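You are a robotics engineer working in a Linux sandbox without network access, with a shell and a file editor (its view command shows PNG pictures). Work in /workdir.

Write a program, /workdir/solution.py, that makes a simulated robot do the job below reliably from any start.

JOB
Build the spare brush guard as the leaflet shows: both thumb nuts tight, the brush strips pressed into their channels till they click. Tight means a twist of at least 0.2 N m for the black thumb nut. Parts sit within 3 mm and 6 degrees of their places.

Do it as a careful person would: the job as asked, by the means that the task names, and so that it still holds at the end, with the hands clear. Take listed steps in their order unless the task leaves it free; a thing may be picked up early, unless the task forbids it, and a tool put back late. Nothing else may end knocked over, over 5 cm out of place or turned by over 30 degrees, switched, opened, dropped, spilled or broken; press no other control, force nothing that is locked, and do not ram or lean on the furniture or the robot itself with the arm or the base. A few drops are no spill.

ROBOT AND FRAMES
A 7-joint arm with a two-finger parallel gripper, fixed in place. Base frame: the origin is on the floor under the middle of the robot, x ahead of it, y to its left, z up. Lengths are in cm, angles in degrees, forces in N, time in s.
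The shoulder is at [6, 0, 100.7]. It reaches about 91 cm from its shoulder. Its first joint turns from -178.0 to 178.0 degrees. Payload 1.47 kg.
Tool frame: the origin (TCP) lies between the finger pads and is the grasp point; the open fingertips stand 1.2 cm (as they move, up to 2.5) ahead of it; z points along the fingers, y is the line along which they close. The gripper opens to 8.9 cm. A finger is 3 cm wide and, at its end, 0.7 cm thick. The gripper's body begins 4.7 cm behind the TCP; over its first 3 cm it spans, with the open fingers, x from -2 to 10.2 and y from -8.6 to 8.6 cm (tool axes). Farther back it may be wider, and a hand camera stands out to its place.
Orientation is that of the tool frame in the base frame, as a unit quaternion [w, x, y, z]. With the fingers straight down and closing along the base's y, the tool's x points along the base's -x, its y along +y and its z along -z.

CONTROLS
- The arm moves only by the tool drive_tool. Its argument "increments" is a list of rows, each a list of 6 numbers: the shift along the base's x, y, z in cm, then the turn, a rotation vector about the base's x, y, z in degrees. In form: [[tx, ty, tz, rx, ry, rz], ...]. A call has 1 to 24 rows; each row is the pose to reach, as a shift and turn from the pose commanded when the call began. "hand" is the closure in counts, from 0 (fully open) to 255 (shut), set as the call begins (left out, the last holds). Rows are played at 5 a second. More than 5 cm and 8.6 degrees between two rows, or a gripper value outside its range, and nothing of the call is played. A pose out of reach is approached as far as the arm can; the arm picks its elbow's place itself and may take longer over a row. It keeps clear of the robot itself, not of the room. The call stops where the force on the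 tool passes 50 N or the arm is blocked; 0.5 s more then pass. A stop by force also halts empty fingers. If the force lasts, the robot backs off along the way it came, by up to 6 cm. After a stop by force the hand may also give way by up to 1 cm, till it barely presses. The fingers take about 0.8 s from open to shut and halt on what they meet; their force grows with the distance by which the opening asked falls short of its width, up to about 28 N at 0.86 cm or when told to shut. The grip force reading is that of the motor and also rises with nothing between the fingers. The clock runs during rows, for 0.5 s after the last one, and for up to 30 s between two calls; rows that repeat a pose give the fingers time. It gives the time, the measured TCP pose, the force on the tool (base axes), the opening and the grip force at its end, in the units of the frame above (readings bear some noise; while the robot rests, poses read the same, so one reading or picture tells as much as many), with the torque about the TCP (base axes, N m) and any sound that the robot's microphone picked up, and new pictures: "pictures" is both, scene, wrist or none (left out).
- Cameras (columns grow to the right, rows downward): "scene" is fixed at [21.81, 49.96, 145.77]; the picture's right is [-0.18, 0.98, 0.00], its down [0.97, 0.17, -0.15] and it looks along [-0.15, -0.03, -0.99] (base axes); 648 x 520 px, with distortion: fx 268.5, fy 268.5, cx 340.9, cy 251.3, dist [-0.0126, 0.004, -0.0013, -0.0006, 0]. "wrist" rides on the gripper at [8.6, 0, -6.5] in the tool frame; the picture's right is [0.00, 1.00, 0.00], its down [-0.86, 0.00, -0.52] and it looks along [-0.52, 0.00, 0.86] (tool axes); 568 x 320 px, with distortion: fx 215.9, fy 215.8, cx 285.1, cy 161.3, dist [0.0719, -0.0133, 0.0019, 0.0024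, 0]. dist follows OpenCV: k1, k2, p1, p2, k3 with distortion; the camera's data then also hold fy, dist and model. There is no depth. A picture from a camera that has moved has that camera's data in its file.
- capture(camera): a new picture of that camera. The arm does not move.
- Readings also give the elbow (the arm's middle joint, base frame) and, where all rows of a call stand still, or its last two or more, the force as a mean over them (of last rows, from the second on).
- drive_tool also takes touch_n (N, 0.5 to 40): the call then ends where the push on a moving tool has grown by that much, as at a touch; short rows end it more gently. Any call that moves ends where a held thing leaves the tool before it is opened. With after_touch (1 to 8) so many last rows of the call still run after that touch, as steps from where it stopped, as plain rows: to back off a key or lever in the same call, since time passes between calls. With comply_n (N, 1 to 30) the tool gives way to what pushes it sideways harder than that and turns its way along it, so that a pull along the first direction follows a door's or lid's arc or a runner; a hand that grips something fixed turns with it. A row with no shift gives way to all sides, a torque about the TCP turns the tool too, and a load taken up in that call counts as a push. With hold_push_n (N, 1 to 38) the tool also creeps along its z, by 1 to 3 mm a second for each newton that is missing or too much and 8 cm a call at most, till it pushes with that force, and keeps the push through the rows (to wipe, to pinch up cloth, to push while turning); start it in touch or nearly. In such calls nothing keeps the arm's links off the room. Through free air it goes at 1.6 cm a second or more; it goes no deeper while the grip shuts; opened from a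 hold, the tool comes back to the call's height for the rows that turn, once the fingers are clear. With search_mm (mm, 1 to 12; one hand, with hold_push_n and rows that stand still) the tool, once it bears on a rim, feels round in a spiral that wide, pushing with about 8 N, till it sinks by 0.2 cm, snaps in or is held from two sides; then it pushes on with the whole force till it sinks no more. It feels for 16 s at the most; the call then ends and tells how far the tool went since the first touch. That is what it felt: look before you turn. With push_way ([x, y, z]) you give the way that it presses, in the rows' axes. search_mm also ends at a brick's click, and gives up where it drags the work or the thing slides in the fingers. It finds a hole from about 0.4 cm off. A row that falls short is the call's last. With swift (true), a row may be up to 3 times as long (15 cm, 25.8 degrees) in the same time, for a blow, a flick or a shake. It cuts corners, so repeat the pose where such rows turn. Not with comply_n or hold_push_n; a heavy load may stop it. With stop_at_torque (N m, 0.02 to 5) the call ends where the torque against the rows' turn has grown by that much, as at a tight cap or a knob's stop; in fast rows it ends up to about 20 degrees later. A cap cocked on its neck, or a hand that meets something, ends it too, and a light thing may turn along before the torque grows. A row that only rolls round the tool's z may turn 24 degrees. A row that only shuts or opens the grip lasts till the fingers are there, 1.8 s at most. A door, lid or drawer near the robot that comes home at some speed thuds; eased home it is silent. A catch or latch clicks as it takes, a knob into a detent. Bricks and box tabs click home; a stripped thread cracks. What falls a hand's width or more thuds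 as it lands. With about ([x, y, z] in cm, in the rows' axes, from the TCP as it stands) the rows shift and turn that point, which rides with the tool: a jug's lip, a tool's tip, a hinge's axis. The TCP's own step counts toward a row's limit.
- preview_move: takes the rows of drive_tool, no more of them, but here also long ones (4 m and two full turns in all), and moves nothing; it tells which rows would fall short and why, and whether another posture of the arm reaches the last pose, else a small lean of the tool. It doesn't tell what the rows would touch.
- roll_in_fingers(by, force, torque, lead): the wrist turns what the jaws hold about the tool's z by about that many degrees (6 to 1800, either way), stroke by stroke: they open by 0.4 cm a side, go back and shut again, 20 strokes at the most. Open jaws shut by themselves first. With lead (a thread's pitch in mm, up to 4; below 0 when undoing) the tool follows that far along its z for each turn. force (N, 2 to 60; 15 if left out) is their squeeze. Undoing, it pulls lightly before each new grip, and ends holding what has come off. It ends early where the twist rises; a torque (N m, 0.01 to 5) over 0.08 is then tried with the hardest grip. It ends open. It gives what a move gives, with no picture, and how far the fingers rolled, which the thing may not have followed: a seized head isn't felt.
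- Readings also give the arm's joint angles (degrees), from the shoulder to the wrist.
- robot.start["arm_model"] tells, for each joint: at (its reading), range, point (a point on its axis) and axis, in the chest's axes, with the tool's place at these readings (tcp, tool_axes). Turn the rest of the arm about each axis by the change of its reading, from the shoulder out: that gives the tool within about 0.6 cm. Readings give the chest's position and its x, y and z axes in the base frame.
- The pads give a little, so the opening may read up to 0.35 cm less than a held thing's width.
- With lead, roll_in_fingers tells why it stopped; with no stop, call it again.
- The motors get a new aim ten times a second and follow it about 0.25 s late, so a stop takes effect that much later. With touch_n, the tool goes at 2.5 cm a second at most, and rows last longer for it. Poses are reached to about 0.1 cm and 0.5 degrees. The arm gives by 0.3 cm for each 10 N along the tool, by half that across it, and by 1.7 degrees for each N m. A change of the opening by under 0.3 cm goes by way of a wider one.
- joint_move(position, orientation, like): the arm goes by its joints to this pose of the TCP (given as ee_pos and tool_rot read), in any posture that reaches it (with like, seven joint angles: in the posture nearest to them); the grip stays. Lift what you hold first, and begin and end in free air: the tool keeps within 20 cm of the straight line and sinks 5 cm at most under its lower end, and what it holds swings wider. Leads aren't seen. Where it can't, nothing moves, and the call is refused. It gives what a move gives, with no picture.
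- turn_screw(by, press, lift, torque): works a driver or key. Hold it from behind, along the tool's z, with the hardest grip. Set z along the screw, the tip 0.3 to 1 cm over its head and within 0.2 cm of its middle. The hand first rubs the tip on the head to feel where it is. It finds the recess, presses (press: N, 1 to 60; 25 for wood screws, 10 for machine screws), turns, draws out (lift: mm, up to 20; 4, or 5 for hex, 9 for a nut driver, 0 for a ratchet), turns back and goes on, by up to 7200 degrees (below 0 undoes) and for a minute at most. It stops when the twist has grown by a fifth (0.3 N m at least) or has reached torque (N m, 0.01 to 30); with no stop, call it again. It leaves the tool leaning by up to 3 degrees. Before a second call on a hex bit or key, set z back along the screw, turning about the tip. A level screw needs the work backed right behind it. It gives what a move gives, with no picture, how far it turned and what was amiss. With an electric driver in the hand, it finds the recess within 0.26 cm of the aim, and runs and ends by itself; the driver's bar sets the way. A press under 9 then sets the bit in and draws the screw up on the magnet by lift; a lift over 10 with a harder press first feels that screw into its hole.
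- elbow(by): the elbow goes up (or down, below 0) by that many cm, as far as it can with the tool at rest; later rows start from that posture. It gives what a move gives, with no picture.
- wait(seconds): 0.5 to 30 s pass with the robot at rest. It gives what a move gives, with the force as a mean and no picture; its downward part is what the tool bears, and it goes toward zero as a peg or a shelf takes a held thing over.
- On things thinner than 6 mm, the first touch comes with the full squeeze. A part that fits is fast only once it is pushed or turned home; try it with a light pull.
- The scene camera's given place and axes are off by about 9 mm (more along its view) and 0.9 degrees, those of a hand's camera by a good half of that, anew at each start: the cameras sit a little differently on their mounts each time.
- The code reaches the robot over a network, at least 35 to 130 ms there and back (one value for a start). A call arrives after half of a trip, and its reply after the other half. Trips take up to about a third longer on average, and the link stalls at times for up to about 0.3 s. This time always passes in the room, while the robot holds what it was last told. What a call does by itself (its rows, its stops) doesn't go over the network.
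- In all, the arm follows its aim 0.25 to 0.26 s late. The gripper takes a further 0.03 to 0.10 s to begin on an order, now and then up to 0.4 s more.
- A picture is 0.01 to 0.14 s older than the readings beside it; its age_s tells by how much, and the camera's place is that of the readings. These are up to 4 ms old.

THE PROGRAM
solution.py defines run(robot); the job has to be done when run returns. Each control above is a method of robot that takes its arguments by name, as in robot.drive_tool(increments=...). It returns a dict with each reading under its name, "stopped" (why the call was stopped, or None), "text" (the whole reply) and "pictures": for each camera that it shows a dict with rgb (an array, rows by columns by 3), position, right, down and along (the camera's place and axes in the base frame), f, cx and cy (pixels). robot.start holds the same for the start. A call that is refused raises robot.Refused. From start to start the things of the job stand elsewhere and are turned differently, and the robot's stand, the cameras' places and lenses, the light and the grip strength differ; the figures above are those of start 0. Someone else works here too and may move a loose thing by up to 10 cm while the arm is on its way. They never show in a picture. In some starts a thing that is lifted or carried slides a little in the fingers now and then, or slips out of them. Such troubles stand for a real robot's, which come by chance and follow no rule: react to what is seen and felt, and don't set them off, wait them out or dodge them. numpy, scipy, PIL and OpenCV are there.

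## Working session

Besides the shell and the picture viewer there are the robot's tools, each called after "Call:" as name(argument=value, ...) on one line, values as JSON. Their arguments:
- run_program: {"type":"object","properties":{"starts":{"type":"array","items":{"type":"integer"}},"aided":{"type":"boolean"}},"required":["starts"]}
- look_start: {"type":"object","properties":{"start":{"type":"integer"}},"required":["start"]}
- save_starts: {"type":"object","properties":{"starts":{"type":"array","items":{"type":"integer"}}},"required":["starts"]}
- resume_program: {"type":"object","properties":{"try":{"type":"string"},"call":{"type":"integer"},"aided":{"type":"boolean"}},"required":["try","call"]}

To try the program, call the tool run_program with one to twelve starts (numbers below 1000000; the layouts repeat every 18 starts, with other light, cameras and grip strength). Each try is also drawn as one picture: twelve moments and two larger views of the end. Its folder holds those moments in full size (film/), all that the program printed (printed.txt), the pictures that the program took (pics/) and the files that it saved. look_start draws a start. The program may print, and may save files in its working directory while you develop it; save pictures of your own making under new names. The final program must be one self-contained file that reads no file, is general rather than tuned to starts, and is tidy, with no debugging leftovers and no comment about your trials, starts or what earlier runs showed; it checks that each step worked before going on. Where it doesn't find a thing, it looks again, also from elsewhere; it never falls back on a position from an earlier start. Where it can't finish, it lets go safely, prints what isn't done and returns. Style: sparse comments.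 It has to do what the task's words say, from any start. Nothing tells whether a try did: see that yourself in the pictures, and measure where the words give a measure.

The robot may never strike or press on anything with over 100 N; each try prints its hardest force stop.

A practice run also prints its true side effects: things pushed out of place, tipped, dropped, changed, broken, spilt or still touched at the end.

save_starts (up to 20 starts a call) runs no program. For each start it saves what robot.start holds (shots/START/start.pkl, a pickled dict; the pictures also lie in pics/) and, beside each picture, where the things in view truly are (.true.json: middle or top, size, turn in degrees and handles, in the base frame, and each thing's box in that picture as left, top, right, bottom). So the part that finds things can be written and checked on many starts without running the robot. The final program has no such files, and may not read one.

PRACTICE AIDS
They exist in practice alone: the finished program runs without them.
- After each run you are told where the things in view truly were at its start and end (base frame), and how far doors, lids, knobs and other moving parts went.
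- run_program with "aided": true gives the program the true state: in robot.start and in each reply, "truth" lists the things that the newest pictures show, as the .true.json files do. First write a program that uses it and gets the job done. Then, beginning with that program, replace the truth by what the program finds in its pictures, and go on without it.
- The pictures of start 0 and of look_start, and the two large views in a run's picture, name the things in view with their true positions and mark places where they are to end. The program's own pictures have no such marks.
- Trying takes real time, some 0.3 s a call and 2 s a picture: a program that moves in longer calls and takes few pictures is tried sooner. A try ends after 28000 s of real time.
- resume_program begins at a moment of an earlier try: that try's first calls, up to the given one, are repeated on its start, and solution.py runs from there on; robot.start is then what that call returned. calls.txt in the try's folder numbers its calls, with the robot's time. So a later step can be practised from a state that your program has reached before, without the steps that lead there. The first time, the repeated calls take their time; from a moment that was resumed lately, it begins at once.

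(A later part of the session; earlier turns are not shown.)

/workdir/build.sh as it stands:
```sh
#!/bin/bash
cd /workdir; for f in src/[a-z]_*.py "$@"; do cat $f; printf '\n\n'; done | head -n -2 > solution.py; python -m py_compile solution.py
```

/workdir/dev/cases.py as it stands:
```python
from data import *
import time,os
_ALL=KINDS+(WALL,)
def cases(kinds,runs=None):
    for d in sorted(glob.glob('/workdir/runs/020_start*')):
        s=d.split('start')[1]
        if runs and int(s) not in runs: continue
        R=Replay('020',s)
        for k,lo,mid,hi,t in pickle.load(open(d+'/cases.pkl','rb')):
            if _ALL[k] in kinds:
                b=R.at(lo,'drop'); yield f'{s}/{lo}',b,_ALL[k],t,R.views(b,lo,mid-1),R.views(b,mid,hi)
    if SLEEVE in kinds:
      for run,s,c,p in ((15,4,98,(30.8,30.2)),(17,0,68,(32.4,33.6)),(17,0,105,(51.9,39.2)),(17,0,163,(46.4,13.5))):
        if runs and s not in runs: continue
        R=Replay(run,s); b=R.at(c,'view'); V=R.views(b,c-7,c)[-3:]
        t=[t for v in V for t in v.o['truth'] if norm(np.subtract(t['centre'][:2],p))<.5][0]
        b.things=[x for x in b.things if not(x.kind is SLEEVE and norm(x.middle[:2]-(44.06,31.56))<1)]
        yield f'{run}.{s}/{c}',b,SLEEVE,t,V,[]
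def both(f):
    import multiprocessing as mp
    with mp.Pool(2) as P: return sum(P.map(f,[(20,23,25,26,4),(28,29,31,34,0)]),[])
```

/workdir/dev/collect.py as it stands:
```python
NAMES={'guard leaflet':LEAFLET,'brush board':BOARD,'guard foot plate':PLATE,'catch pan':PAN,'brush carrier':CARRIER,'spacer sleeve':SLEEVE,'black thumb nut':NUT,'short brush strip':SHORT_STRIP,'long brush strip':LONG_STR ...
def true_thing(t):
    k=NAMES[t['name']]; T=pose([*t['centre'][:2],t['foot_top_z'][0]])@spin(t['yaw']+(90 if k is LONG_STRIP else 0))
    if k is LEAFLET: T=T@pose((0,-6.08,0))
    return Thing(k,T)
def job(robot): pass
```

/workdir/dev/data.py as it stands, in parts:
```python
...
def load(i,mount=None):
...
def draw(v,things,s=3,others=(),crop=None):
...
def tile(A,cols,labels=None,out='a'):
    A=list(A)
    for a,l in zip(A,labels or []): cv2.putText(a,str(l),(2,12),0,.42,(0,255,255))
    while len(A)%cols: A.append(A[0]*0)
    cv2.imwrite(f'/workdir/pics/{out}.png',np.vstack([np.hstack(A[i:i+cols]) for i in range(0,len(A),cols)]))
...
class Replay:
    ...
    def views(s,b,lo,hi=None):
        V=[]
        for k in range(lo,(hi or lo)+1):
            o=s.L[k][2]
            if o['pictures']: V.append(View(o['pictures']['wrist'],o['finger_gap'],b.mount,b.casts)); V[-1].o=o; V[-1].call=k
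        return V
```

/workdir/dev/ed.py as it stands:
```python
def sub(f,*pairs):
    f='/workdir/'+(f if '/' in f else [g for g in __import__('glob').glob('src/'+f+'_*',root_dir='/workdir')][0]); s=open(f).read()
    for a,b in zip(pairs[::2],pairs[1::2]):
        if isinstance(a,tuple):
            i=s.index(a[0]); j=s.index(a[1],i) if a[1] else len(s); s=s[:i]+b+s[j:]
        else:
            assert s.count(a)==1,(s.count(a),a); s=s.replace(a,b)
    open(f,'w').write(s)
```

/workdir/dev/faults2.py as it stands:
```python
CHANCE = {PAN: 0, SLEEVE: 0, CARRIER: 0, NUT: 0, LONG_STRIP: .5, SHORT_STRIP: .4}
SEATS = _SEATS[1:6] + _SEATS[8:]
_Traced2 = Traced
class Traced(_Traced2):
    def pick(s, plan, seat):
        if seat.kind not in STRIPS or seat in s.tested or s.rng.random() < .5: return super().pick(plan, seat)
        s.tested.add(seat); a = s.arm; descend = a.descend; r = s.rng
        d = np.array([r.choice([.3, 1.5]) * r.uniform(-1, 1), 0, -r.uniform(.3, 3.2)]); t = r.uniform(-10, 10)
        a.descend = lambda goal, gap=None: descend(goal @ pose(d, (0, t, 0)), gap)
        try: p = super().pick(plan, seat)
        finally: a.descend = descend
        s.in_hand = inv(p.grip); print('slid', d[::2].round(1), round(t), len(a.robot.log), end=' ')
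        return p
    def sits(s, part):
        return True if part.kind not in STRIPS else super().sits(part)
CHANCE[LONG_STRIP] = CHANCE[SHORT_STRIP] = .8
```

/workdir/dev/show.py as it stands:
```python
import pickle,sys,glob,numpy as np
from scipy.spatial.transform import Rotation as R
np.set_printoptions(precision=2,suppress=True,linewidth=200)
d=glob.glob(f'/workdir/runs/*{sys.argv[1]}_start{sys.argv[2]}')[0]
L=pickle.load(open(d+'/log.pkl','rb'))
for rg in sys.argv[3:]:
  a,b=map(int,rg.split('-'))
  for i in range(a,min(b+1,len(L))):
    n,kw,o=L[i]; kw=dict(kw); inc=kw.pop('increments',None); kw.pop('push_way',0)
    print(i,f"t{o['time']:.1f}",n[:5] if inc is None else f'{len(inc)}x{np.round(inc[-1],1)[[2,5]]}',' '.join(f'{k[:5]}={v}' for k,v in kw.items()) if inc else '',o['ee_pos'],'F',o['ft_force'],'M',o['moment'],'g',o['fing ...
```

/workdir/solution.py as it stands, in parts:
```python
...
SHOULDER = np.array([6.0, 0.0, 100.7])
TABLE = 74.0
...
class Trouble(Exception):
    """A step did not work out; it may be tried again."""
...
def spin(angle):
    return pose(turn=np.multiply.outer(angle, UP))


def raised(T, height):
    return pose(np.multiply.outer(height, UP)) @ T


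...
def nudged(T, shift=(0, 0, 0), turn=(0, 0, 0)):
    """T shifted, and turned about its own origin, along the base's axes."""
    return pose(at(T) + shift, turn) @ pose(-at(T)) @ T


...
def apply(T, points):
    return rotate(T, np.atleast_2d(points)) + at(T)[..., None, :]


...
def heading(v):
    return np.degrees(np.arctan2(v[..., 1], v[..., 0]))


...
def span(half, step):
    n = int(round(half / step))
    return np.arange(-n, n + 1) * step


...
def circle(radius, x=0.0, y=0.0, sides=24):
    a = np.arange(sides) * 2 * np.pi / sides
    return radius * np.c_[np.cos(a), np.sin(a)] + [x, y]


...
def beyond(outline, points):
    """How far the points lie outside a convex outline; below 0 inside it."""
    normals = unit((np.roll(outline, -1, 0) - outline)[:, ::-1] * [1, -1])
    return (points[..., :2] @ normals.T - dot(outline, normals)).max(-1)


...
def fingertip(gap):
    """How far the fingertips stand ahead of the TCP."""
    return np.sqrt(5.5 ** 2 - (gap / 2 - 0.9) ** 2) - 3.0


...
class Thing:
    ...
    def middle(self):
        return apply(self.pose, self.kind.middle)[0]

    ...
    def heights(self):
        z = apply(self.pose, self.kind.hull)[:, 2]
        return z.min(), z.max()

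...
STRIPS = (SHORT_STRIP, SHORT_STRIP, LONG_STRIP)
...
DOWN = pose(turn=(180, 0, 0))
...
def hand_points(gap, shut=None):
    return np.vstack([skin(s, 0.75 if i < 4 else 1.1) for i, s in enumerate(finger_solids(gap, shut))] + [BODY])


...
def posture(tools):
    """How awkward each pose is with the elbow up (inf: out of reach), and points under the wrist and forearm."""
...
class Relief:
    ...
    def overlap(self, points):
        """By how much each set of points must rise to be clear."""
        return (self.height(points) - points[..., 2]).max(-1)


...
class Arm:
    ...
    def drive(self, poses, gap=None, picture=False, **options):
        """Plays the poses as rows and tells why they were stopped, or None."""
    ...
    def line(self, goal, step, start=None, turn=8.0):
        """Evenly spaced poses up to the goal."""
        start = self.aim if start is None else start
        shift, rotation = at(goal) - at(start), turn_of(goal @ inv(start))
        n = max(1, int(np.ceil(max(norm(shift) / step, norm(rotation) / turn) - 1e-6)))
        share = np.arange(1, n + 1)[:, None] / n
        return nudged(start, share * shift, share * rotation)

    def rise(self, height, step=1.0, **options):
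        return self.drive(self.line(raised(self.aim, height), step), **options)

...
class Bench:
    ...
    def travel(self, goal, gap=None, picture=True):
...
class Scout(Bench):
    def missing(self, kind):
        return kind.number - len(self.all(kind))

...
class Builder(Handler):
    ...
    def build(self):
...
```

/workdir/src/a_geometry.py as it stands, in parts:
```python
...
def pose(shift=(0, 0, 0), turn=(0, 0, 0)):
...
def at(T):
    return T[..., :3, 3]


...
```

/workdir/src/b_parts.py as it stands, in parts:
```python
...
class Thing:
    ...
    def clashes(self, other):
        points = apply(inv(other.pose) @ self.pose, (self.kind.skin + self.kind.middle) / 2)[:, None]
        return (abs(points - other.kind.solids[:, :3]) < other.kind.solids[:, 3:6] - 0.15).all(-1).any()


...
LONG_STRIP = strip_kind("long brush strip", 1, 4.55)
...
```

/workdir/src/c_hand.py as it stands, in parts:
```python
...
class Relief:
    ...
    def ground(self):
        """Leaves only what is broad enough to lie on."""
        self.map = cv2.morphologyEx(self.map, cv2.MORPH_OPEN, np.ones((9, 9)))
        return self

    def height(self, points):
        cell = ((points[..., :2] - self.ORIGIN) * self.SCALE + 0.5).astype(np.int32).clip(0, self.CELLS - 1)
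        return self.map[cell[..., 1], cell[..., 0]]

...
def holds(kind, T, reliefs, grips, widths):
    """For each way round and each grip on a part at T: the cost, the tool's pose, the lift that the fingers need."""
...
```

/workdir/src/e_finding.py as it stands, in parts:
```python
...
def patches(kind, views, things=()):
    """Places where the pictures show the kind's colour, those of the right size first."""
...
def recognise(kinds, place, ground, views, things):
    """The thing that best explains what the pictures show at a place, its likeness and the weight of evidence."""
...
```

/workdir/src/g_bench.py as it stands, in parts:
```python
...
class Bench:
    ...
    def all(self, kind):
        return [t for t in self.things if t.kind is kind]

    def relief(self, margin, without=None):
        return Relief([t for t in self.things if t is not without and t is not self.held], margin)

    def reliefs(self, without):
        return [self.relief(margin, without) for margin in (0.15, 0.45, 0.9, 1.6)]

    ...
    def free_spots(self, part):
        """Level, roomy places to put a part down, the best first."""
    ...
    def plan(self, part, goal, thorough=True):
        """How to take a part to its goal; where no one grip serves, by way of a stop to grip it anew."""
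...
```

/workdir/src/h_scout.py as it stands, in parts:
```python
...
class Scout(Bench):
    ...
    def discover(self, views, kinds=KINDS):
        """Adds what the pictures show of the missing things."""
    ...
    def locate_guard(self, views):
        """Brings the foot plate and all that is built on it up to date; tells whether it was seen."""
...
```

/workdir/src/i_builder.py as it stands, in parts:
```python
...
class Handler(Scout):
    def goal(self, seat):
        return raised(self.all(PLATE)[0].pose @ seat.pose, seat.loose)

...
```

Call:
run_program(starts=[63,64,65,66,67,68], aided=true)

```text
start 63: the program ran to its end; ended at 490 s after 212 calls; force stops 0; side effects: none; picture: runs/025_start63/film.png
truly, at the start (base frame, cm): guard foot plate middle [45.7, 48.5, 76.6], turned -52.0 degrees; catch pan middle [24.5, 48.9, 74.8], turned 135.0 degrees; spacer sleeve middle [28.8, 39.0, 75.0], turned 166.0 degrees; spacer sleeve middle [38.3, 40.7, 75.0], turned 26.0 degrees; spacer sleeve middle [72.9, 31.5, 75.0], turned 155.0 degrees; spacer sleeve middle [59.3, 15.0, 75.6], turned -9.0 degrees; brush carrier middle [28.3, 65.9, 74.7], turned -47.0 degrees; black thumb nut middle [61.8, 20.1, 75.4], turned -66.0 degrees; black thumb nut middle [38.4, 33.3, 74.8], turned -91.0 degrees; long brush strip middle [59.2, 35.9, 77.9], turned -135.0 degrees; short brush strip middle [54.4, 33.2, 77.9], turned -45.0 degrees; short brush strip middle [62.2, 25.5, 77.9], turned -45.0 degrees; brush board middle [56.6, 27.6, 74.6], turned -45.0 degrees; connector middle [68.9, -6.7, 74.8], turned -57.0 degrees; moulded knob middle [77.1, 0.7, 74.8], turned -5.0 degrees
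truly, at the end (base frame, cm): guard foot plate middle [45.7, 48.5, 76.6], turned -52.0 degrees; catch pan middle [24.5, 48.9, 74.8], turned 135.0 degrees; brush carrier middle [45.7, 48.6, 77.9], turned -52.0 degrees; black thumb nut middle [61.8, 20.1, 75.4], turned -66.0 degrees; black thumb nut middle [38.4, 33.3, 74.8], turned -91.0 degrees; long brush strip middle [43.3, 51.7, 81.3], turned -53.0 degrees; short brush strip middle [42.4, 46.1, 81.2], turned -52.0 degrees; short brush strip middle [48.9, 51.1, 81.2], turned -53.0 degrees; guard leaflet middle [49.8, 67.1, 88.7], turned -43.0 degrees; brush board middle [56.6, 27.6, 74.6], turned -45.0 degrees
truly, parts that move: sample box left back ear turns from 90 (shut) to 0 (open) degrees: 0 at the start, 0 to 0 on the way, 0 at the end; sample box left side turns from 90 (shut) to 0 (open) degrees: 0 at the start, 0 to 0 on the way, 0 at the end; sample box left lid wing turns from 90 (shut) to 0 (open) degrees: 0 at the start, 0 to 0 on the way, 0 at the end
76 t162  row 8: the held thing left the tool; the commanded pose is no
slid [-1.1 -1.8] -5 103 114 t255 long brush strip did not go home
slid [ 0.2 -1.5] 6 143 153 t351 short brush strip did not go home
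slid [ 1.3 -2. ] -4 182 191 t443 short brush strip did not go home
The brush guard is built.
real 680 cpu 35

start 64: the program ran to its end; ended at 262 s after 127 calls; force stops 0; side effects: none; picture: runs/025_start64/film.png
truly, at the start (base frame, cm): guard foot plate middle [32.2, 49.9, 76.6], turned 54.0 degrees; catch pan middle [8.8, 54.2, 74.8], turned 83.0 degrees; spacer sleeve middle [34.4, 29.8, 75.6], turned -74.0 degrees; spacer sleeve middle [50.2, 22.9, 75.6], turned 0.0 degrees; spacer sleeve middle [36.6, 39.7, 75.0], turned 159.0 degrees; spacer sleeve middle [25.7, 33.3, 75.0], turned 137.0 degrees; brush carrier middle [19.9, 65.7, 74.7], turned -99.0 degrees; black thumb nut middle [33.1, 25.0, 74.8], turned 138.0 degrees; black thumb nut middle [38.5, 21.7, 74.8], turned 162.0 degrees; long brush strip middle [48.6, 39.5, 77.9], turned -135.0 degrees; short brush strip middle [43.8, 36.8, 77.9], turned -45.0 degrees; short brush strip middle [51.6, 29.0, 77.9], turned -45.0 degrees; brush board middle [46.0, 31.1, 74.6], turned -45.0 degrees; connector middle [58.3, -3.2, 74.8], turned -57.0 degrees; moulded knob middle [66.5, 4.3, 74.8], turned -5.0 degrees
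truly, at the end (base frame, cm): guard foot plate middle [32.2, 49.9, 76.6], turned 54.0 degrees; brush carrier middle [32.1, 49.9, 77.9], turned 54.0 degrees; black thumb nut middle [33.1, 25.0, 74.8], turned 138.0 degrees; black thumb nut middle [38.5, 21.7, 74.8], turned 162.0 degrees; long brush strip middle [29.8, 46.8, 81.2], turned -126.0 degrees; short brush strip middle [35.4, 47.5, 81.2], turned 54.0 degrees; short brush strip middle [28.8, 52.3, 81.2], turned 53.0 degrees; guard leaflet middle [45.8, 64.3, 88.7], turned -45.0 degrees; brush board middle [46.0, 31.1, 74.6], turned -45.0 degrees
truly, parts that move: sample box left back ear turns from 90 (shut) to 0 (open) degrees: 0 at the start, 0 to 0 on the way, 0 at the end
slid [ 0.5 -3.1] -4 102 slid [ 0.  -2.1] 2 118 The brush guard is built.
real 380 cpu 22

start 65: the program ran to its end; ended at 407 s after 189 calls; force stops 0; side effects: none; picture: runs/025_start65/film.png
truly, at the start (base frame, cm): guard foot plate middle [42.2, 43.1, 76.6], turned -173.0 degrees; catch pan middle [20.8, 61.5, 74.8], turned 46.0 degrees; spacer sleeve middle [53.2, 52.2, 75.0], turned -152.0 degrees; spacer sleeve middle [50.9, 32.3, 75.0], turned 143.0 degrees; spacer sleeve middle [66.5, 19.1, 75.6], turned -127.0 degrees; spacer sleeve middle [49.3, 22.9, 75.0], turned 60.0 degrees; brush carrier middle [32.3, 65.8, 74.7], turned 124.0 degrees; black thumb nut middle [69.2, 14.1, 74.8], turned 128.0 degrees; black thumb nut middle [64.6, 44.4, 74.8], turned 55.0 degrees; long brush strip middle [66.3, 35.9, 77.9], turned -135.0 degrees; short brush strip middle [61.5, 33.2, 77.9], turned -45.0 degrees; short brush strip middle [69.3, 25.5, 77.9], turned -45.0 degrees; brush board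 middle [63.6, 27.6, 74.6], turned -45.0 degrees; guard leaflet middle [61.0, 63.0, 88.7], turned -45.0 degrees
truly, at the end (base frame, cm): guard foot plate middle [42.2, 43.1, 76.6], turned -173.0 degrees; catch pan middle [20.8, 61.5, 74.8], turned 46.0 degrees; brush carrier middle [42.1, 43.2, 77.9], turned -173.0 degrees; black thumb nut middle [69.2, 14.1, 74.8], turned 128.0 degrees; black thumb nut middle [64.6, 44.4, 74.8], turned 55.0 degrees; long brush strip middle [46.0, 43.7, 81.2], turned -174.0 degrees; short brush strip middle [42.6, 39.1, 81.2], turned 7.0 degrees; short brush strip middle [41.6, 47.3, 81.2], turned -173.0 degrees; guard leaflet middle [61.0, 63.0, 88.7], turned -45.0 degrees; brush board middle [63.6, 27.6, 74.6], turned -45.0 degrees
truly, parts that move: sample box left lid wing turns from 90 (shut) to 0 (open) degrees: 0 at the start, 0 to 0 on the way, 0 at the end
75 t156 brush carrier is not in the fingers
slid [ 0.  -2.2] 3 102 drop strip 119 148 t316 short brush strip is not in the fingers
The brush guard is built.
real 509 cpu 27

start 66: the program ran to its end; ended at 454 s after 193 calls; force stops 0; side effects: none; picture: runs/025_start66/film.png
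truly, at the start (base frame, cm): guard foot plate middle [37.4, 53.3, 76.6], turned -132.0 degrees; catch pan middle [24.9, 59.8, 74.8], turned -105.0 degrees; spacer sleeve middle [64.4, 31.8, 75.6], turned -90.0 degrees; spacer sleeve middle [45.2, 43.8, 75.0], turned -20.0 degrees; spacer sleeve middle [43.5, 26.9, 75.6], turned 80.0 degrees; spacer sleeve middle [45.7, 19.3, 75.0], turned 17.0 degrees; brush carrier middle [17.6, 73.5, 74.7], turned -136.0 degrees; black thumb nut middle [50.7, 51.0, 74.8], turned -58.0 degrees; black thumb nut middle [53.4, 16.3, 75.4], turned 138.0 degrees; long brush strip middle [55.7, 39.5, 77.9], turned -135.0 degrees; short brush strip middle [50.9, 36.8, 77.9], turned -45.0 degrees; short brush strip middle [58.7, 29.0, 77.9], turned -45.0 degrees; brush board middle [53.0, 31.1, 74.6], turned -45.0 degrees; connector middle [65.4, -3.2, 74.8], turned -57.0 degrees; moulded knob middle [73.5, 4.3, 74.8], turned -5.0 degrees; guard leaflet middle [53.6, 63.2, 88.7], turned -44.0 degrees
truly, at the end (base frame, cm): guard foot plate middle [37.4, 53.3, 76.6], turned -132.0 degrees; catch pan middle [24.9, 59.8, 74.8], turned -105.0 degrees; brush carrier middle [37.4, 53.4, 77.9], turned -132.0 degrees; black thumb nut middle [50.7, 51.0, 74.8], turned -58.0 degrees; black thumb nut middle [53.4, 16.2, 75.4], turned 138.0 degrees; long brush strip middle [40.1, 56.3, 81.3], turned -132.0 degrees; short brush strip middle [40.5, 50.7, 81.2], turned 48.0 degrees; short brush strip middle [34.4, 56.1, 81.2], turned 48.0 degrees; guard leaflet middle [53.6, 63.2, 88.7], turned -44.0 degrees; brush board middle [53.0, 31.1, 74.6], turned -45.0 degrees
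truly, parts that move: sample box left side turns from 90 (shut) to 0 (open) degrees: 0 at the start, 0 to 0 on the way, 0 at the end
slid [ 0.3 -0.9] 9 91 91 t195  row 15: the held thing left the tool; the commanded pose is n
115 t264 long brush strip did not go home
slid [ 0.3 -1.4] -10 146 156 t365 short brush strip did not go home
slid [-0.2 -1.1] 5 183 The brush guard is built.
real 589 cpu 34

start 67: the program ran to its end; ended at 461 s after 222 calls; force stops 0; side effects: none; picture: runs/025_start67/film.png
truly, at the start (base frame, cm): guard foot plate middle [32.1, 32.4, 76.6], turned -144.0 degrees; catch pan middle [6.7, 45.9, 74.8], turned 55.0 degrees; spacer sleeve middle [18.6, 34.7, 75.0], turned 170.0 degrees; spacer sleeve middle [14.0, 34.0, 75.0], turned -46.0 degrees; spacer sleeve middle [42.9, 3.7, 75.0], turned 147.0 degrees; spacer sleeve middle [33.8, 12.6, 75.0], turned -151.0 degrees; brush carrier middle [16.7, 54.7, 74.7], turned 136.0 degrees; black thumb nut middle [32.1, 50.4, 74.8], turned -180.0 degrees; black thumb nut middle [36.6, 16.2, 75.4], turned 111.0 degrees; long brush strip middle [50.2, 26.9, 77.9], turned -131.0 degrees; short brush strip middle [45.6, 23.9, 77.9], turned -41.0 degrees; short brush strip middle [53.8, 16.6, 77.9], turned -41.0 degrees; brush board middle [48.1, 18.4, 74.6], turned -41.0 degrees; moulded knob middle [66.5, -9.9, 74.8], turned -5.0 degrees; connector middle [58.3, -17.3, 74.8], turned -57.0 degrees
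truly, at the end (base frame, cm): guard foot plate middle [32.1, 32.3, 76.6], turned -144.0 degrees; catch pan middle [6.7, 45.9, 74.8], turned 55.0 degrees; brush carrier middle [32.1, 32.4, 77.9], turned -144.0 degrees; black thumb nut middle [32.1, 50.4, 74.8], turned -180.0 degrees; black thumb nut middle [36.6, 16.3, 75.4], turned 111.0 degrees; long brush strip middle [35.2, 34.7, 81.2], turned 36.0 degrees; short brush strip middle [29.7, 35.7, 81.2], turned -144.0 degrees; short brush strip middle [34.5, 29.1, 81.2], turned 36.0 degrees; guard leaflet middle [46.0, 50.5, 88.7], turned -45.0 degrees; brush board middle [48.1, 18.4, 74.6], turned -41.0 degrees
truly, parts that move: sample box left side turns from 90 (shut) to 0 (open) degrees: 0 at the start, 0 to 0 on the way, 0 at the end; sample box left back ear turns from 90 (shut) to 0 (open) degrees: 0 at the start, 0 to 0 on the way, 0 at the end
drop strip 94 slid [ 0.1 -2.2] -1 154 170 t354 short brush strip is not where it was
The brush guard is built.
real 584 cpu 33

start 68: the program ran to its end; ended at 282 s after 143 calls; force stops 0; side effects: none; picture: runs/025_start68/film.png
truly, at the start (base frame, cm): guard foot plate middle [42.1, 46.2, 76.6], turned -52.0 degrees; catch pan middle [13.2, 51.8, 74.8], turned 73.0 degrees; spacer sleeve middle [26.0, 41.9, 75.0], turned -77.0 degrees; spacer sleeve middle [30.7, 34.6, 75.0], turned 64.0 degrees; spacer sleeve middle [56.1, 15.4, 75.6], turned -165.0 degrees; spacer sleeve middle [63.0, 33.5, 75.0], turned -141.0 degrees; brush carrier middle [26.9, 60.2, 74.7], turned -56.0 degrees; black thumb nut middle [36.2, 31.4, 74.8], turned -21.0 degrees; black thumb nut middle [44.5, 24.2, 75.4], turned 155.0 degrees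; long brush strip middle [54.7, 30.0, 77.9], turned -134.0 degrees; short brush strip middle [49.9, 27.2, 77.9], turned -44.0 degrees; short brush strip middle [57.8, 19.6, 77.9], turned -44.0 degrees; guard leaflet middle [52.6, 58.3, 88.7], turned -45.0 degrees
truly, at the end (base frame, cm): guard foot plate middle [42.1, 46.2, 76.6], turned -52.0 degrees; catch pan middle [13.2, 51.8, 74.8], turned 73.0 degrees; brush carrier middle [42.2, 46.3, 77.9], turned -52.0 degrees; black thumb nut middle [36.2, 31.4, 74.8], turned -21.0 degrees; black thumb nut middle [44.5, 24.3, 75.4], turned 155.0 degrees; long brush strip middle [49.4, 33.4, 75.5], turned -52.0 degrees; short brush strip middle [49.9, 27.2, 77.9], turned -44.0 degrees; short brush strip middle [57.8, 19.6, 77.9], turned -44.0 degrees; brush board middle [52.1, 21.6, 74.6], turned -44.0 degrees; guard leaflet middle [52.6, 58.3, 88.7], turned -45.0 degrees; moulded knob middle [73.5, -2.8, 74.8], turned -5.0 degrees; connector middle [65.4, -10.2, 74.8], turned -57.0 degrees
truly, parts that move: sample box left back ear turns from 90 (shut) to 0 (open) degrees: 0 at the start, 0 to 0 on the way, 0 at the end
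drop strip 91 100 t196 TROUBLE there is no way to grip the long brush strip
106 t210 TROUBLE there is no way to grip the long brush strip
112 t221 TROUBLE there is no way to grip the long brush strip
118 t233 TROUBLE there is no way to grip the long brush strip
124 t245 TROUBLE there is no way to grip the long brush strip
130 t257 TROUBLE there is no way to grip the long brush strip
136 t269 TROUBLE there is no way to grip the long brush strip
142 t281 TROUBLE there is no way to grip the long brush strip
Stopped, because there is no way to grip the long brush strip. Not done: long brush strip, short brush strip, short brush strip.
real 325 cpu 28
```

```bash
cd /workdir/dev && cat > t34.py <<'E'
from cases import *
def get():
    R=Replay(25,68); b=R.at(100,'fill'); yield '68',b,R.views(b,94,100)
    for name,b,k,t,V,C in cases([LONG_STRIP],(20,23,25,28,29,31)):
        b.locate_guard(V); b.discover(V,[k]); yield name,b,V
if __name__=='__main__':
  A=[];Lb=[]
  for name,b,V in get():
    th=b.all(LONG_STRIP)[0]; k=th.kind
    cost,tools,lift=holds(k,th.pose,b.reliefs(th),k.grips,k.widths)
    ok=np.isfinite(cost); o=np.argsort(np.where(ok,lift,99).ravel())[:5]
    print(name,th.heights,th.pose[2,:3],'plan',b.plan(th,b.goal(SEATS[8])).cost,[(int(i%cost.shape[1]),round(float(lift.ravel()[i]),2),round(float(cost.ravel()[i]),0)) for i in o],b.free_spots(th))
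    v=V[1]; im=draw(v,[th],2,b.things,(390,300)); A.append(im); Lb.append(name)
  tile(A,4,Lb)
E
python t34.py | sed 's/np.float64//g; s/array//g'
```

```text
68 ((74.46376711186636), (76.59087822267477)) [ 0.09  0.99 -0.06] plan inf [(29, 4.23, 11.0), (31, 4.23, 9.0), (30, 4.62, 9.0), (28, 4.62, 11.0), (19, 5.93, 12.0)] [([28.32, 39.46, 74.  ]), ([23.32, 40.46, 74.  ]), ([24.32, 59.46, 74.  ])]
20/183 ((73.7864176484741), (78.18904030309847)) [-0.3   0.95  0.13] plan 57.162866275517565 [(7, 0.0, 10.0), (26, 0.0, 11.0), (29, 0.0, 3.0), (28, 0.0, 3.0), (27, 0.0, 11.0)] [([12.59, 53.17, 74.  ]), ([ 7.59, 55.17, 74.  ]), ([13.59, 48.17, 74.  ])]
23/146 ((73.72508203144633), (75.99005705547194)) [-0.03  0.99 -0.16] plan inf [(22, 7.6, 11.0), (19, 8.83, 11.0), (11, 8.83, 11.0), (14, 9.19, 11.0), (28, 10.14, 11.0)] [([16.82, 53.43, 74.  ]), ([29.82, 34.43, 74.  ]), ([66.82, 12.43, 74.  ])]Traceback (most recent call last):
  File "/workdir/dev/t34.py", line 9, in <module>
    th=b.all(LONG_STRIP)[0]; k=th.kind
       ~~~~~~~~~~~~~~~~~^^^
IndexError: list index out of range
```

View /workdir/pics/a.png

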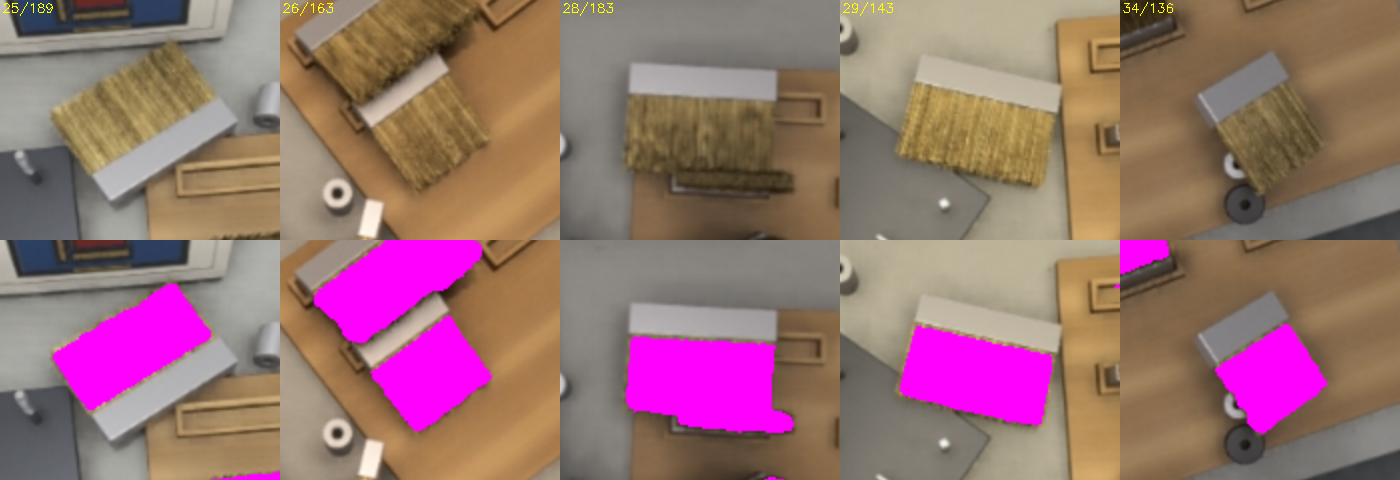

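```bash
cd /workdir/dev && python - <<'E'
from ed import sub
sub('dev/t34.py',"    th=b.all(LONG_STRIP)[0]; k=th.kind\n","""    if not b.all(LONG_STRIP):
        g=b.relief(0).ground()
        for p in patches(LONG_STRIP,V,b.things)[:3]:
            th,q,w=recognise([LONG_STRIP],p,g.height(p),V,b.things); print(name,'not added',q,w,[(t.kind.name,t.middle) for t in b.things if t.kind.loose and th.clashes(t)],th.middle)
        b.things.append(th)
    th=b.all(LONG_STRIP)[0]; k=th.kind
""","print(name,th.heights,","print(name,np.array(th.heights),",",b.free_spots(th))",")")
E
python t34.py | sed 's/np.float64//g; s/array//g'
```

```text
68 [74.46 76.59] [ 0.09  0.99 -0.06] plan inf [(29, 4.23, 11.0), (31, 4.23, 9.0), (30, 4.62, 9.0), (28, 4.62, 11.0), (19, 5.93, 12.0)]
20/183 [73.79 78.19] [-0.3   0.95  0.13] plan 57.162866275517565 [(7, 0.0, 10.0), (26, 0.0, 11.0), (29, 0.0, 3.0), (28, 0.0, 3.0), (27, 0.0, 11.0)]
23/146 [73.73 75.99] [-0.03  0.99 -0.16] plan inf [(22, 7.6, 11.0), (19, 8.83, 11.0), (11, 8.83, 11.0), (14, 9.19, 11.0), (28, 10.14, 11.0)]
25/189 not added 0.5806060606060607 -2.8874688701175337 [] [49.95 36.33 75.53]
25/189 [73.9  77.23] [ 0.13  0.97 -0.18] plan inf [(22, 0.58, 12.0), (19, 3.06, 11.0), (11, 3.06, 12.0), (14, 4.11, 4.0), (16, 6.96, 11.0)]
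28/183 [75.   76.46] [-0.05  1.   -0.  ] plan inf [(25, 5.39, 0.0), (35, 5.39, 0.0), (33, 5.5, 0.0), (27, 5.5, 0.0), (29, 5.6, 0.0)]
29/143 [74. 75.] [0. 1. 0.] plan inf [(29, 0.65, 1.0), (25, 0.65, 3.0), (27, 0.65, 3.0), (31, 0.65, 1.0), (33, 0.65, 3.0)]
31/185 [75.   77.69] [-0.    0.96  0.27] plan 87.10267289779699 [(25, 0.0, 12.0), (35, 0.0, 12.0), (34, 0.25, 12.0), (24, 0.25, 12.0), (26, 3.21, 12.0)]
```

View /workdir/pics/a.png

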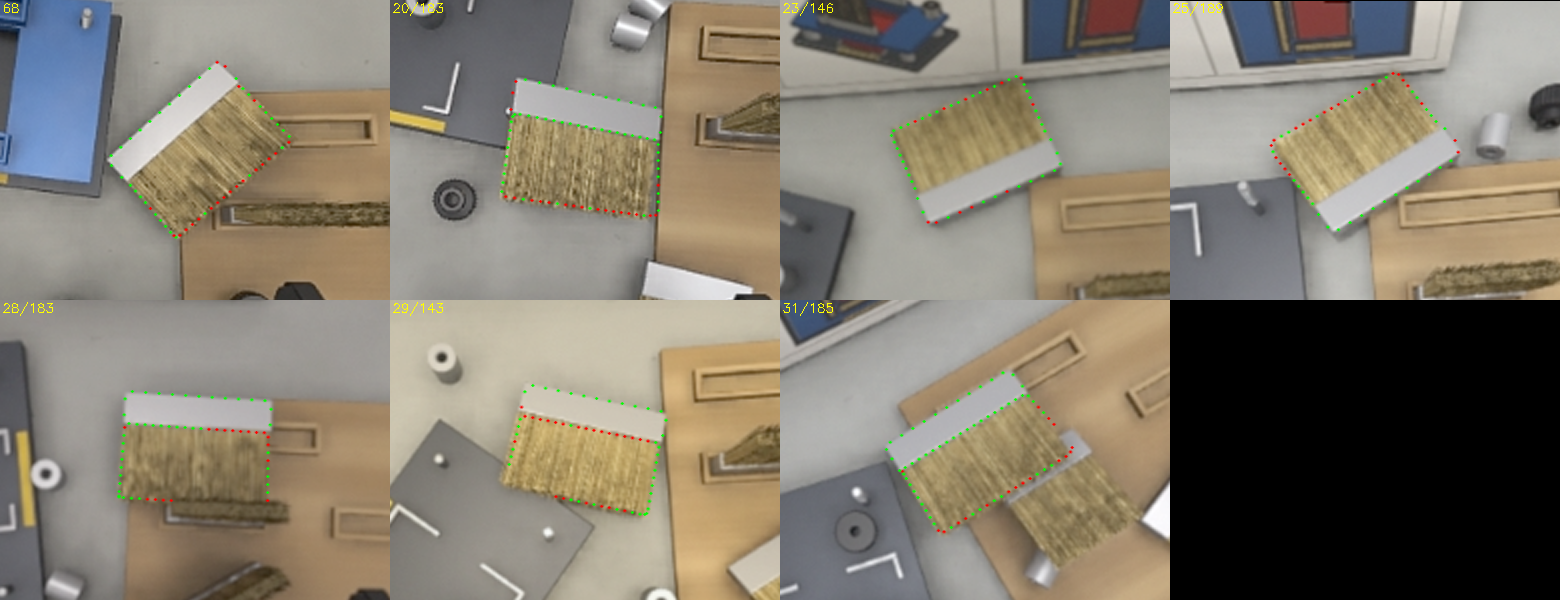

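```bash
cd /workdir/dev && cat > e6.py <<'E'
from ed import sub
sub('h','''            if weight > (18 if thing.kind.round and score < 0.7 else 0) and self.missing(thing.kind):
''','''            plausible = thing.kind in STRIPS or weight > (18 if thing.kind.round and score < 0.7 else 0)
            if plausible and self.missing(thing.kind):
''')
sub('i','''        if not np.isfinite(plan.cost):
            raise Trouble(f"there is no way to grip the {seat.kind.name}")
        return plan
''','''        return plan

    def way_out(self, part):
        """The shift that takes a part toward open space, and the tool's pose with its shut fingertips on the part."""
        relief, kind = self.relief(0.2, part), part.kind
        top = np.r_[part.middle[:2], part.heights[1] + fingertip(0)]
        tools = pose(top) @ spin(heading(top - SHOULDER) + np.array(sorted(span(120, 15), key=abs))) @ DOWN
        shifts = np.vstack([np.c_[circle(far, sides=16), np.zeros(16)] for far in (2.5, 5, 7.5)])
        places, around = top[:2] + shifts[:, :2], np.vstack([circle(kind.radius + far) for far in (0, 2, 4, 7)])
        crowding = np.minimum(relief.height(places[:, None] + around) - TABLE, 8).mean(1)
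        body, hand = apply(part.pose, kind.skin), hand_points(0)
        for shift in shifts[np.argsort(crowding + np.maximum(beyond(self.area, places) + kind.radius, 0))]:
            steps = np.linspace(0, 1, 12)[:, None, None] * shift
            if relief.overlap(body + steps).max() < max(relief.overlap(body), 0) + 0.2:
                for tool, strain, limbs in zip(tools, *posture(tools)):
                    if strain < 9 and relief.overlap(np.vstack([apply(tool, hand), limbs]) + steps).max() < -0.5:
                        return shift, tool
        raise Trouble(f"the {kind.name} lies where the fingers cannot get at it")

    def drag_clear(self, part):
        arm = self.arm
        shift, tool = self.way_out(part)
        self.travel(raised(tool, 3), 0.01, picture=False)
        self.things.remove(part)
        if arm.rise(part.middle[2] - part.heights[1] - 3, 0.3, touch_n=2.5):
            arm.drive(arm.line(nudged(arm.aim, shift), 0.4), hold_push_n=3)
        arm.rise(3)
''',
'''        for _ in range(3):
            before, opening''','''        for _ in range(3):
            if np.isinf(plan.cost):
                self.drag_clear(part)
                raise Trouble(f"there is no room to grip the {part.kind.name}")
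            before, opening''')
E
python e6.py; cat > resume.py <<'E'
# python resume.py RUN START CALL [extra dev files]: builds solution.py that goes on from that state
import sys,pickle,glob,os
run,s,call=sys.argv[1:4]; d=glob.glob(f'/workdir/runs/*{run}_start{s}')[0]
st=[x for x in pickle.load(open(d+'/states.pkl','rb')) if x['call']==int(call)][-1]
s0=pickle.load(open(d+'/log.pkl','rb'))[0][2]; st['start']={k:s0[k] for k in('arm_model','chest position')}
open('/workdir/dev/res.py','w').write(f'RESUME = _pk.loads({pickle.dumps(st)!r})\n')
os.system('/workdir/build.sh dev/recorder.py dev/res.py '+' '.join('dev/'+f for f in sys.argv[4:])); print(d,st['tag'])
E
cat > t35.py <<'E'
from t34 import *
for name,b,V in get():
    th=b.all(LONG_STRIP)[0]; out=[]
    for k in range(4):
        c=b.plan(th,b.goal(SEATS[8])).cost; out.append(round(c,0))
        if c<999: break
        try: sh,tool=b.way_out(th)
        except Trouble: out.append('stuck'); break
        th.pose=pose(sh)@th.pose; out.append(sh[:2]); th.pose=raised(th.pose,b.relief(0,th).overlap(apply(th.pose,th.kind.skin)))
    print(name,*out)
E
python t35.py; python resume.py 25 68 100 faults.py faults2.py; echo 'CHANCE[LONG_STRIP] = CHANCE[SHORT_STRIP] = 0; Traced.pick = _Traced.pick; SEATS = SEATS[:6]' >> ../solution.py
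```

```text
68 inf [2.5 0. ] 56.0
20/183 57.0
23/146 inf [-5.3 -5.3] 48.0
25/189 inf [-3.54 -3.54] 90.0
28/183 inf [ 3.54 -3.54] 72.0
29/143 inf [-2.31  0.96] 73.0
31/185 87.0
/workdir/runs/025_start68 fill
```

Call:
resume_program(try="025_start68", call=100, aided=true)

```text
start 68: the program ran to its end; ended at 528 s after 142 calls; force stops 0; side effects: none; picture: runs/026_start68/film.png
truly, at the start (base frame, cm): guard foot plate middle [42.1, 46.2, 76.6], turned -52.0 degrees; catch pan middle [13.2, 51.8, 74.8], turned 73.0 degrees; spacer sleeve middle [26.0, 41.9, 75.0], turned -77.0 degrees; spacer sleeve middle [30.7, 34.6, 75.0], turned 64.0 degrees; spacer sleeve middle [56.1, 15.4, 75.6], turned -165.0 degrees; spacer sleeve middle [63.0, 33.5, 75.0], turned -141.0 degrees; brush carrier middle [26.9, 60.2, 74.7], turned -56.0 degrees; black thumb nut middle [36.2, 31.4, 74.8], turned -21.0 degrees; black thumb nut middle [44.5, 24.2, 75.4], turned 155.0 degrees; long brush strip middle [54.7, 30.0, 77.9], turned -134.0 degrees; short brush strip middle [49.9, 27.2, 77.9], turned -44.0 degrees; short brush strip middle [57.8, 19.6, 77.9], turned -44.0 degrees; guard leaflet middle [52.6, 58.3, 88.7], turned -45.0 degrees
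truly, at the end (base frame, cm): guard foot plate middle [42.1, 46.2, 76.6], turned -52.0 degrees; catch pan middle [13.2, 51.8, 74.8], turned 73.0 degrees; brush carrier middle [42.2, 46.2, 77.9], turned -52.0 degrees; black thumb nut middle [36.2, 31.4, 74.8], turned -21.0 degrees; black thumb nut middle [50.6, 27.4, 75.4], turned 144.0 degrees; long brush strip middle [24.8, 59.5, 77.3], turned 90.0 degrees; short brush strip middle [56.3, 29.3, 77.9], turned -56.0 degrees; short brush strip middle [62.5, 20.2, 77.9], turned -56.0 degrees; guard leaflet middle [52.6, 58.3, 88.7], turned -45.0 degrees
truly, parts that move: sample box left back ear turns from 90 (shut) to 0 (open) degrees: 0 at the start, 0 to 0 on the way, 0 at the end
5 t207 TROUBLE there is no room to grip the long brush strip
17 t231 TROUBLE there is no room to grip the long brush strip
29 t260 TROUBLE there is no room to grip the long brush strip
41 t293 TROUBLE there is no room to grip the long brush strip
54 t321 TROUBLE there is no room to grip the long brush strip
67 t349 TROUBLE there is no room to grip the long brush strip
78 t373 TROUBLE there is no room to grip the long brush strip
91 t401 TROUBLE there is no room to grip the long brush strip
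141 t526 long brush strip did not go home
Stopped, because the long brush strip did not go home. Not done: long brush strip.
real 246 cpu 47
```

```bash
cd /workdir/dev && python show.py 26 68 2-5 14-17 | cut -c1-170; grep "found\|plan" ../runs/026_start68/notes.txt | cut -c1-170; python show.py 26 68 131-141 | cut -c1-190; python - <<'E'
from data import *
R=Replay(26,68); A=[];Lb=[]
for c in (9,21,33,45,59,83,95,107,119,128):
    while not R.L[c][2]['pictures']: c+=1
    b=R.at(c,'view'); v=R.views(b,c)[0]; A.append(cv2.resize(v.rgb[20:300,120:450,::-1].astype('uint8'),(320,272))); Lb.append(c)
    print(c,[(t['name'][:7],t['centre'],t['tilt']) for t in v.o['truth'] if 'long' in t['name'] or 'board' in t['name']])
tile(A,5,Lb)
E
```

```text
2 t200.7 4x[-4.2  0. ] hand=255 [49.28, 33.31, 81.97] F [0.3, -0.1, -0.1] M [0.0, -0.01, -0.03] g 0.01   
3 t203.9 14x[-4.1  0. ] touch=2.5 [49.4, 33.38, 78.52] F [0.6, 0.6, 0.1] M [0.0, 0.01, 0.02] g 0.01 in row 14: the force on the tool changed b  
4 t205.9 7x[0. 0.] hold_=3 [51.85, 33.34, 78.63] F [-2.0, -0.4, 4.6] M [-0.07, 0.11, 0.02] g 0.01   
5 t207.1 3x[3. 0.]  [51.88, 33.31, 81.4] F [0.2, 0.7, -0.7] M [0.02, 0.01, 0.02] g 0.01   
14 t224.1 4x[-3.9  0. ] hand=255 [50.51, 33.59, 82.41] F [-0.3, -0.7, -0.1] M [0.03, -0.01, -0.02] g 0.01   
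15 t227.7 16x[-4.6  0. ] touch=2.5 [50.58, 33.57, 78.47] F [-0.6, -0.3, 0.5] M [-0.03, -0.01, -0.01] g 0.01 in row 15: the force on the tool changed b  
16 t229.7 7x[0. 0.] hold_=3 [52.88, 34.59, 78.47] F [-2.0, 0.4, 3.9] M [-0.03, -0.02, -0.01] g 0.01   
17 t230.9 3x[3. 0.]  [52.84, 34.59, 81.29] F [-0.4, -0.2, -0.3] M [0.03, -0.06, 0.0] g 0.01   
0 t196 plan long brush strip inf [ 49.35  33.08  75.48  93.41  -4.55 182.23] stop None
12 t218 found long brush strip 0.65 [50.49 33.58 75.26] [-0.1  -0.98  0.14]
12 t218 plan long brush strip inf [ 50.46  33.28  75.3   81.44  -8.56 183.61] stop None
24 t242 found long brush strip 0.66 [52.02 34.09 75.47] [-0.12 -0.99  0.11]
24 t242 found short brush strip 0.72 [52.15 27.93 77.88] [0. 0. 1.]
24 t242 found thumb nut 0.98 [46.64 25.26 75.38] [0. 0. 1.]
24 t242 plan long brush strip inf [ 51.98  33.78  75.5   83.35 -10.   182.86] stop None
36 t272 found long brush strip 0.66 [53.45 34.6  75.38] [-0.14 -0.98  0.11]
36 t272 found short brush strip 0.84 [53.35 28.48 77.88] [0. 0. 1.]
36 t272 found thumb nut 0.98 [47.78 26.02 75.38] [0. 0. 1.]
36 t272 plan long brush strip inf [ 53.4   34.29  75.42  82.59 -12.1  178.46] stop None
48 t303 found long brush strip 0.69 [54.54 35.26 75.6 ] [-0.19 -0.97  0.17]
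48 t303 found short brush strip 0.82 [54.21 29.17 77.87] [0. 0. 1.]
48 t303 plan long brush strip inf [ 54.49  34.96  75.65  78.93 -15.12 179.03] stop None
61 t332 found long brush strip 0.66 [55.93 35.38 75.44] [-0.2  -0.97  0.15]
61 t332 found short brush strip 0.72 [55.32 29.3  77.87] [0. 0. 1.]
61 t332 plan long brush strip inf [ 55.87  35.08  75.49  79.93 -16.4  175.55] stop None
74 t360 found long brush strip 0.71 [54.84 35.91 75.05] [-0.17 -0.99  0.  ]
74 t360 plan long brush strip inf [ 54.79  35.6   75.05  88.76 -14.89 170.48] stop None
86 t385 found long brush strip 0.64 [53.14 36.12 75.25] [-0.17 -0.97  0.17]
86 t385 plan long brush strip inf [ 53.09  35.82  75.3   79.21 -13.79 174.33] stop None
98 t412 found long brush strip 0.66 [54.66 36.14 75.31] [-0.22 -0.97  0.11]
98 t412 plan long brush strip 82.35 [ 52.44  36.85  77.11  -7.73  -6.45 -12.62] stop (array([25.5, 37.8, 74.5]), array([0.86, 0.51, 0.  ]))
111 t443 plan long brush strip 46.33 [ 28.15  39.76  76.61 -38.77 -22.85 -59.49] stop (array([31.59, 39.49, 78.55]), array([-1.  , -0.01,  0.  ]))
124 t475 plan long brush strip 16.74 [ 27.33  39.45  80.31   0.4  -45.   180.51] stop None
131 t491.4 2x[ 0.  -1.1] pictu=wrist [38.31, 48.26, 89.14] F [-0.4, 0.3, -0.5] M [0.01, 0.0, -0.01] g 1.08   
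132 t496.1 20x[-5.9  0.1] touch=3 [38.37, 48.27, 83.82] F [0.0, -0.4, 0.9] M [0.02, -0.04, -0.02] g 1.08 in row 20: the force on the tool changed b  
133 t497.3 14x[-2. -0.] touch=3.5 [38.39, 48.26, 83.81] F [-0.5, 0.3, 0.6] M [0.03, -0.03, 0.02] g 1.08 in row 3: the force on the tool changed by  
134 t507.6 3x[ 0. -0.] hold_=25 searc=4 [38.44, 48.05, 82.98] F [-0.5, -0.4, 1.4] M [-0.04, 0.04, -0.01] g 1.08 in row 3: it sank and bears again, or is h  [0.06, -0.22, -0.82]
135 t511.3 16x[6.1 0. ] touch=15 [38.44, 48.03, 89.09] F [0.0, -0.9, -0.3] M [-0.02, -0.01, 0.02] g 1.08   
136 t515.4 16x[ -4.7 -38.6] pictu=wrist [22.51, 59.52, 84.33] F [0.3, -0.2, 0.0] M [0.02, 0.03, -0.02] g 1.08   
137 t516.2 1x[0. 0.]  [22.51, 59.53, 84.33] F [-0.4, 0.0, -0.1] M [-0.01, 0.03, 0.01] g 1.08   
138 t521.6 24x[-4.7  0. ] touch=2.5 [22.61, 59.54, 79.64] F [-0.1, -1.1, -0.3] M [-0.01, 0.02, 0.02] g 1.08   
139 t522.7 8x[-1.6  0. ] touch=2.5 [22.52, 59.51, 79.46] F [0.9, -0.1, 1.2] M [-0.02, -0.05, 0.0] g 1.08 in row 3: the force on the tool changed by  
140 t523.7 1x[0. 0.] hand=195 [22.57, 59.41, 79.45] F [0.8, -0.6, 0.3] M [-0.04, -0.01, -0.02] g 2.12   
141 t525.9 8x[7.8 0. ]  [22.59, 59.5, 87.24] F [-0.5, 0.0, -0.2] M [0.01, 0.0, -0.04] g 2.12   
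10 [('long br', [50.6, 33.4, 75.5], 82), ('brush b', [53.0, 21.6, 74.6], 0)]
22 [('long br', [52.1, 34.0, 75.5], 82), ('brush b', [54.0, 22.1, 74.6], 0)]
34 [('long br', [53.4, 34.5, 75.5], 82), ('brush b', [55.0, 22.6, 74.6], 0)]
46 [('long br', [54.6, 35.2, 75.5], 82), ('brush b', [55.7, 23.2, 74.6], 0)]
59 [('long br', [55.9, 35.2, 75.5], 82), ('brush b', [56.6, 23.3, 74.6], 0)]
84 [('long br', [53.1, 36.0, 75.3], 83), ('brush b', [56.3, 23.4, 74.6], 0)]
96 [('long br', [54.7, 36.0, 75.3], 83), ('brush b', [57.4, 23.3, 74.6], 0)]
114 [('long br', [28.3, 39.5, 74.5], 89), ('brush b', [57.4, 23.3, 74.6], 0)]
119 [('long br', [28.3, 39.6, 84.7], 90), ('brush b', [57.4, 23.3, 74.6], 0)]
131 [('long br', [39.2, 49.0, 87.5], 14), ('brush b', [57.4, 23.3, 74.6], 0)]
```

View /workdir/pics/a.png

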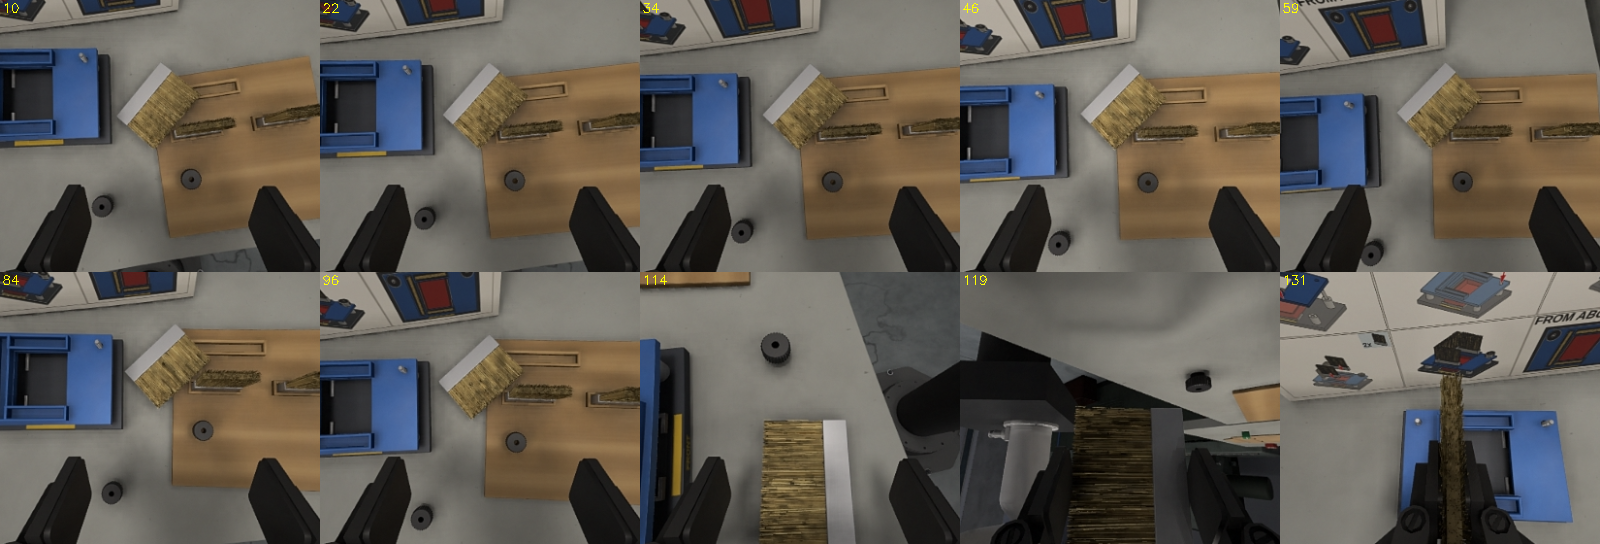

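```bash
cd /workdir/dev && cat > e7.py <<'E'
from ed import sub
sub('i',('        places, around = top[:2]','                for tool, strain'),
'''        body, hand = apply(part.pose, kind.skin), hand_points(0)
        around = np.vstack([circle(kind.radius + far, *top[:2]) for far in (0, 2, 4, 7)])
        under, beside = (np.minimum(relief.height(p[:, :2] + shifts[:, None, :2]) - TABLE, 8).mean(1) for p in (body, around))
        for shift in shifts[np.argsort(5 * under + beside + np.maximum(beyond(self.area, top + shifts) + kind.radius, 0))]:
            steps = np.linspace(0, 1, 12)[:, None, None] * shift
            if relief.overlap(body + steps).max() < max(relief.overlap(body), 0) + 0.3:
''')
E
python e7.py; python t35.py;  python resume.py 25 68 100 faults.py faults2.py; echo 'CHANCE[LONG_STRIP] = CHANCE[SHORT_STRIP] = 0; Traced.pick = _Traced.pick; SEATS = SEATS[:6]' >> ../solution.py
```

```text
68 inf [6.93 2.87] 57.0
20/183 57.0
23/146 inf [-6.93 -2.87] 73.0
25/189 inf [-1.77 -1.77] 62.0
28/183 inf [7.5 0. ] 42.0
29/143 inf [0.96 2.31] 48.0
31/185 87.0
/workdir/runs/025_start68 fill
```

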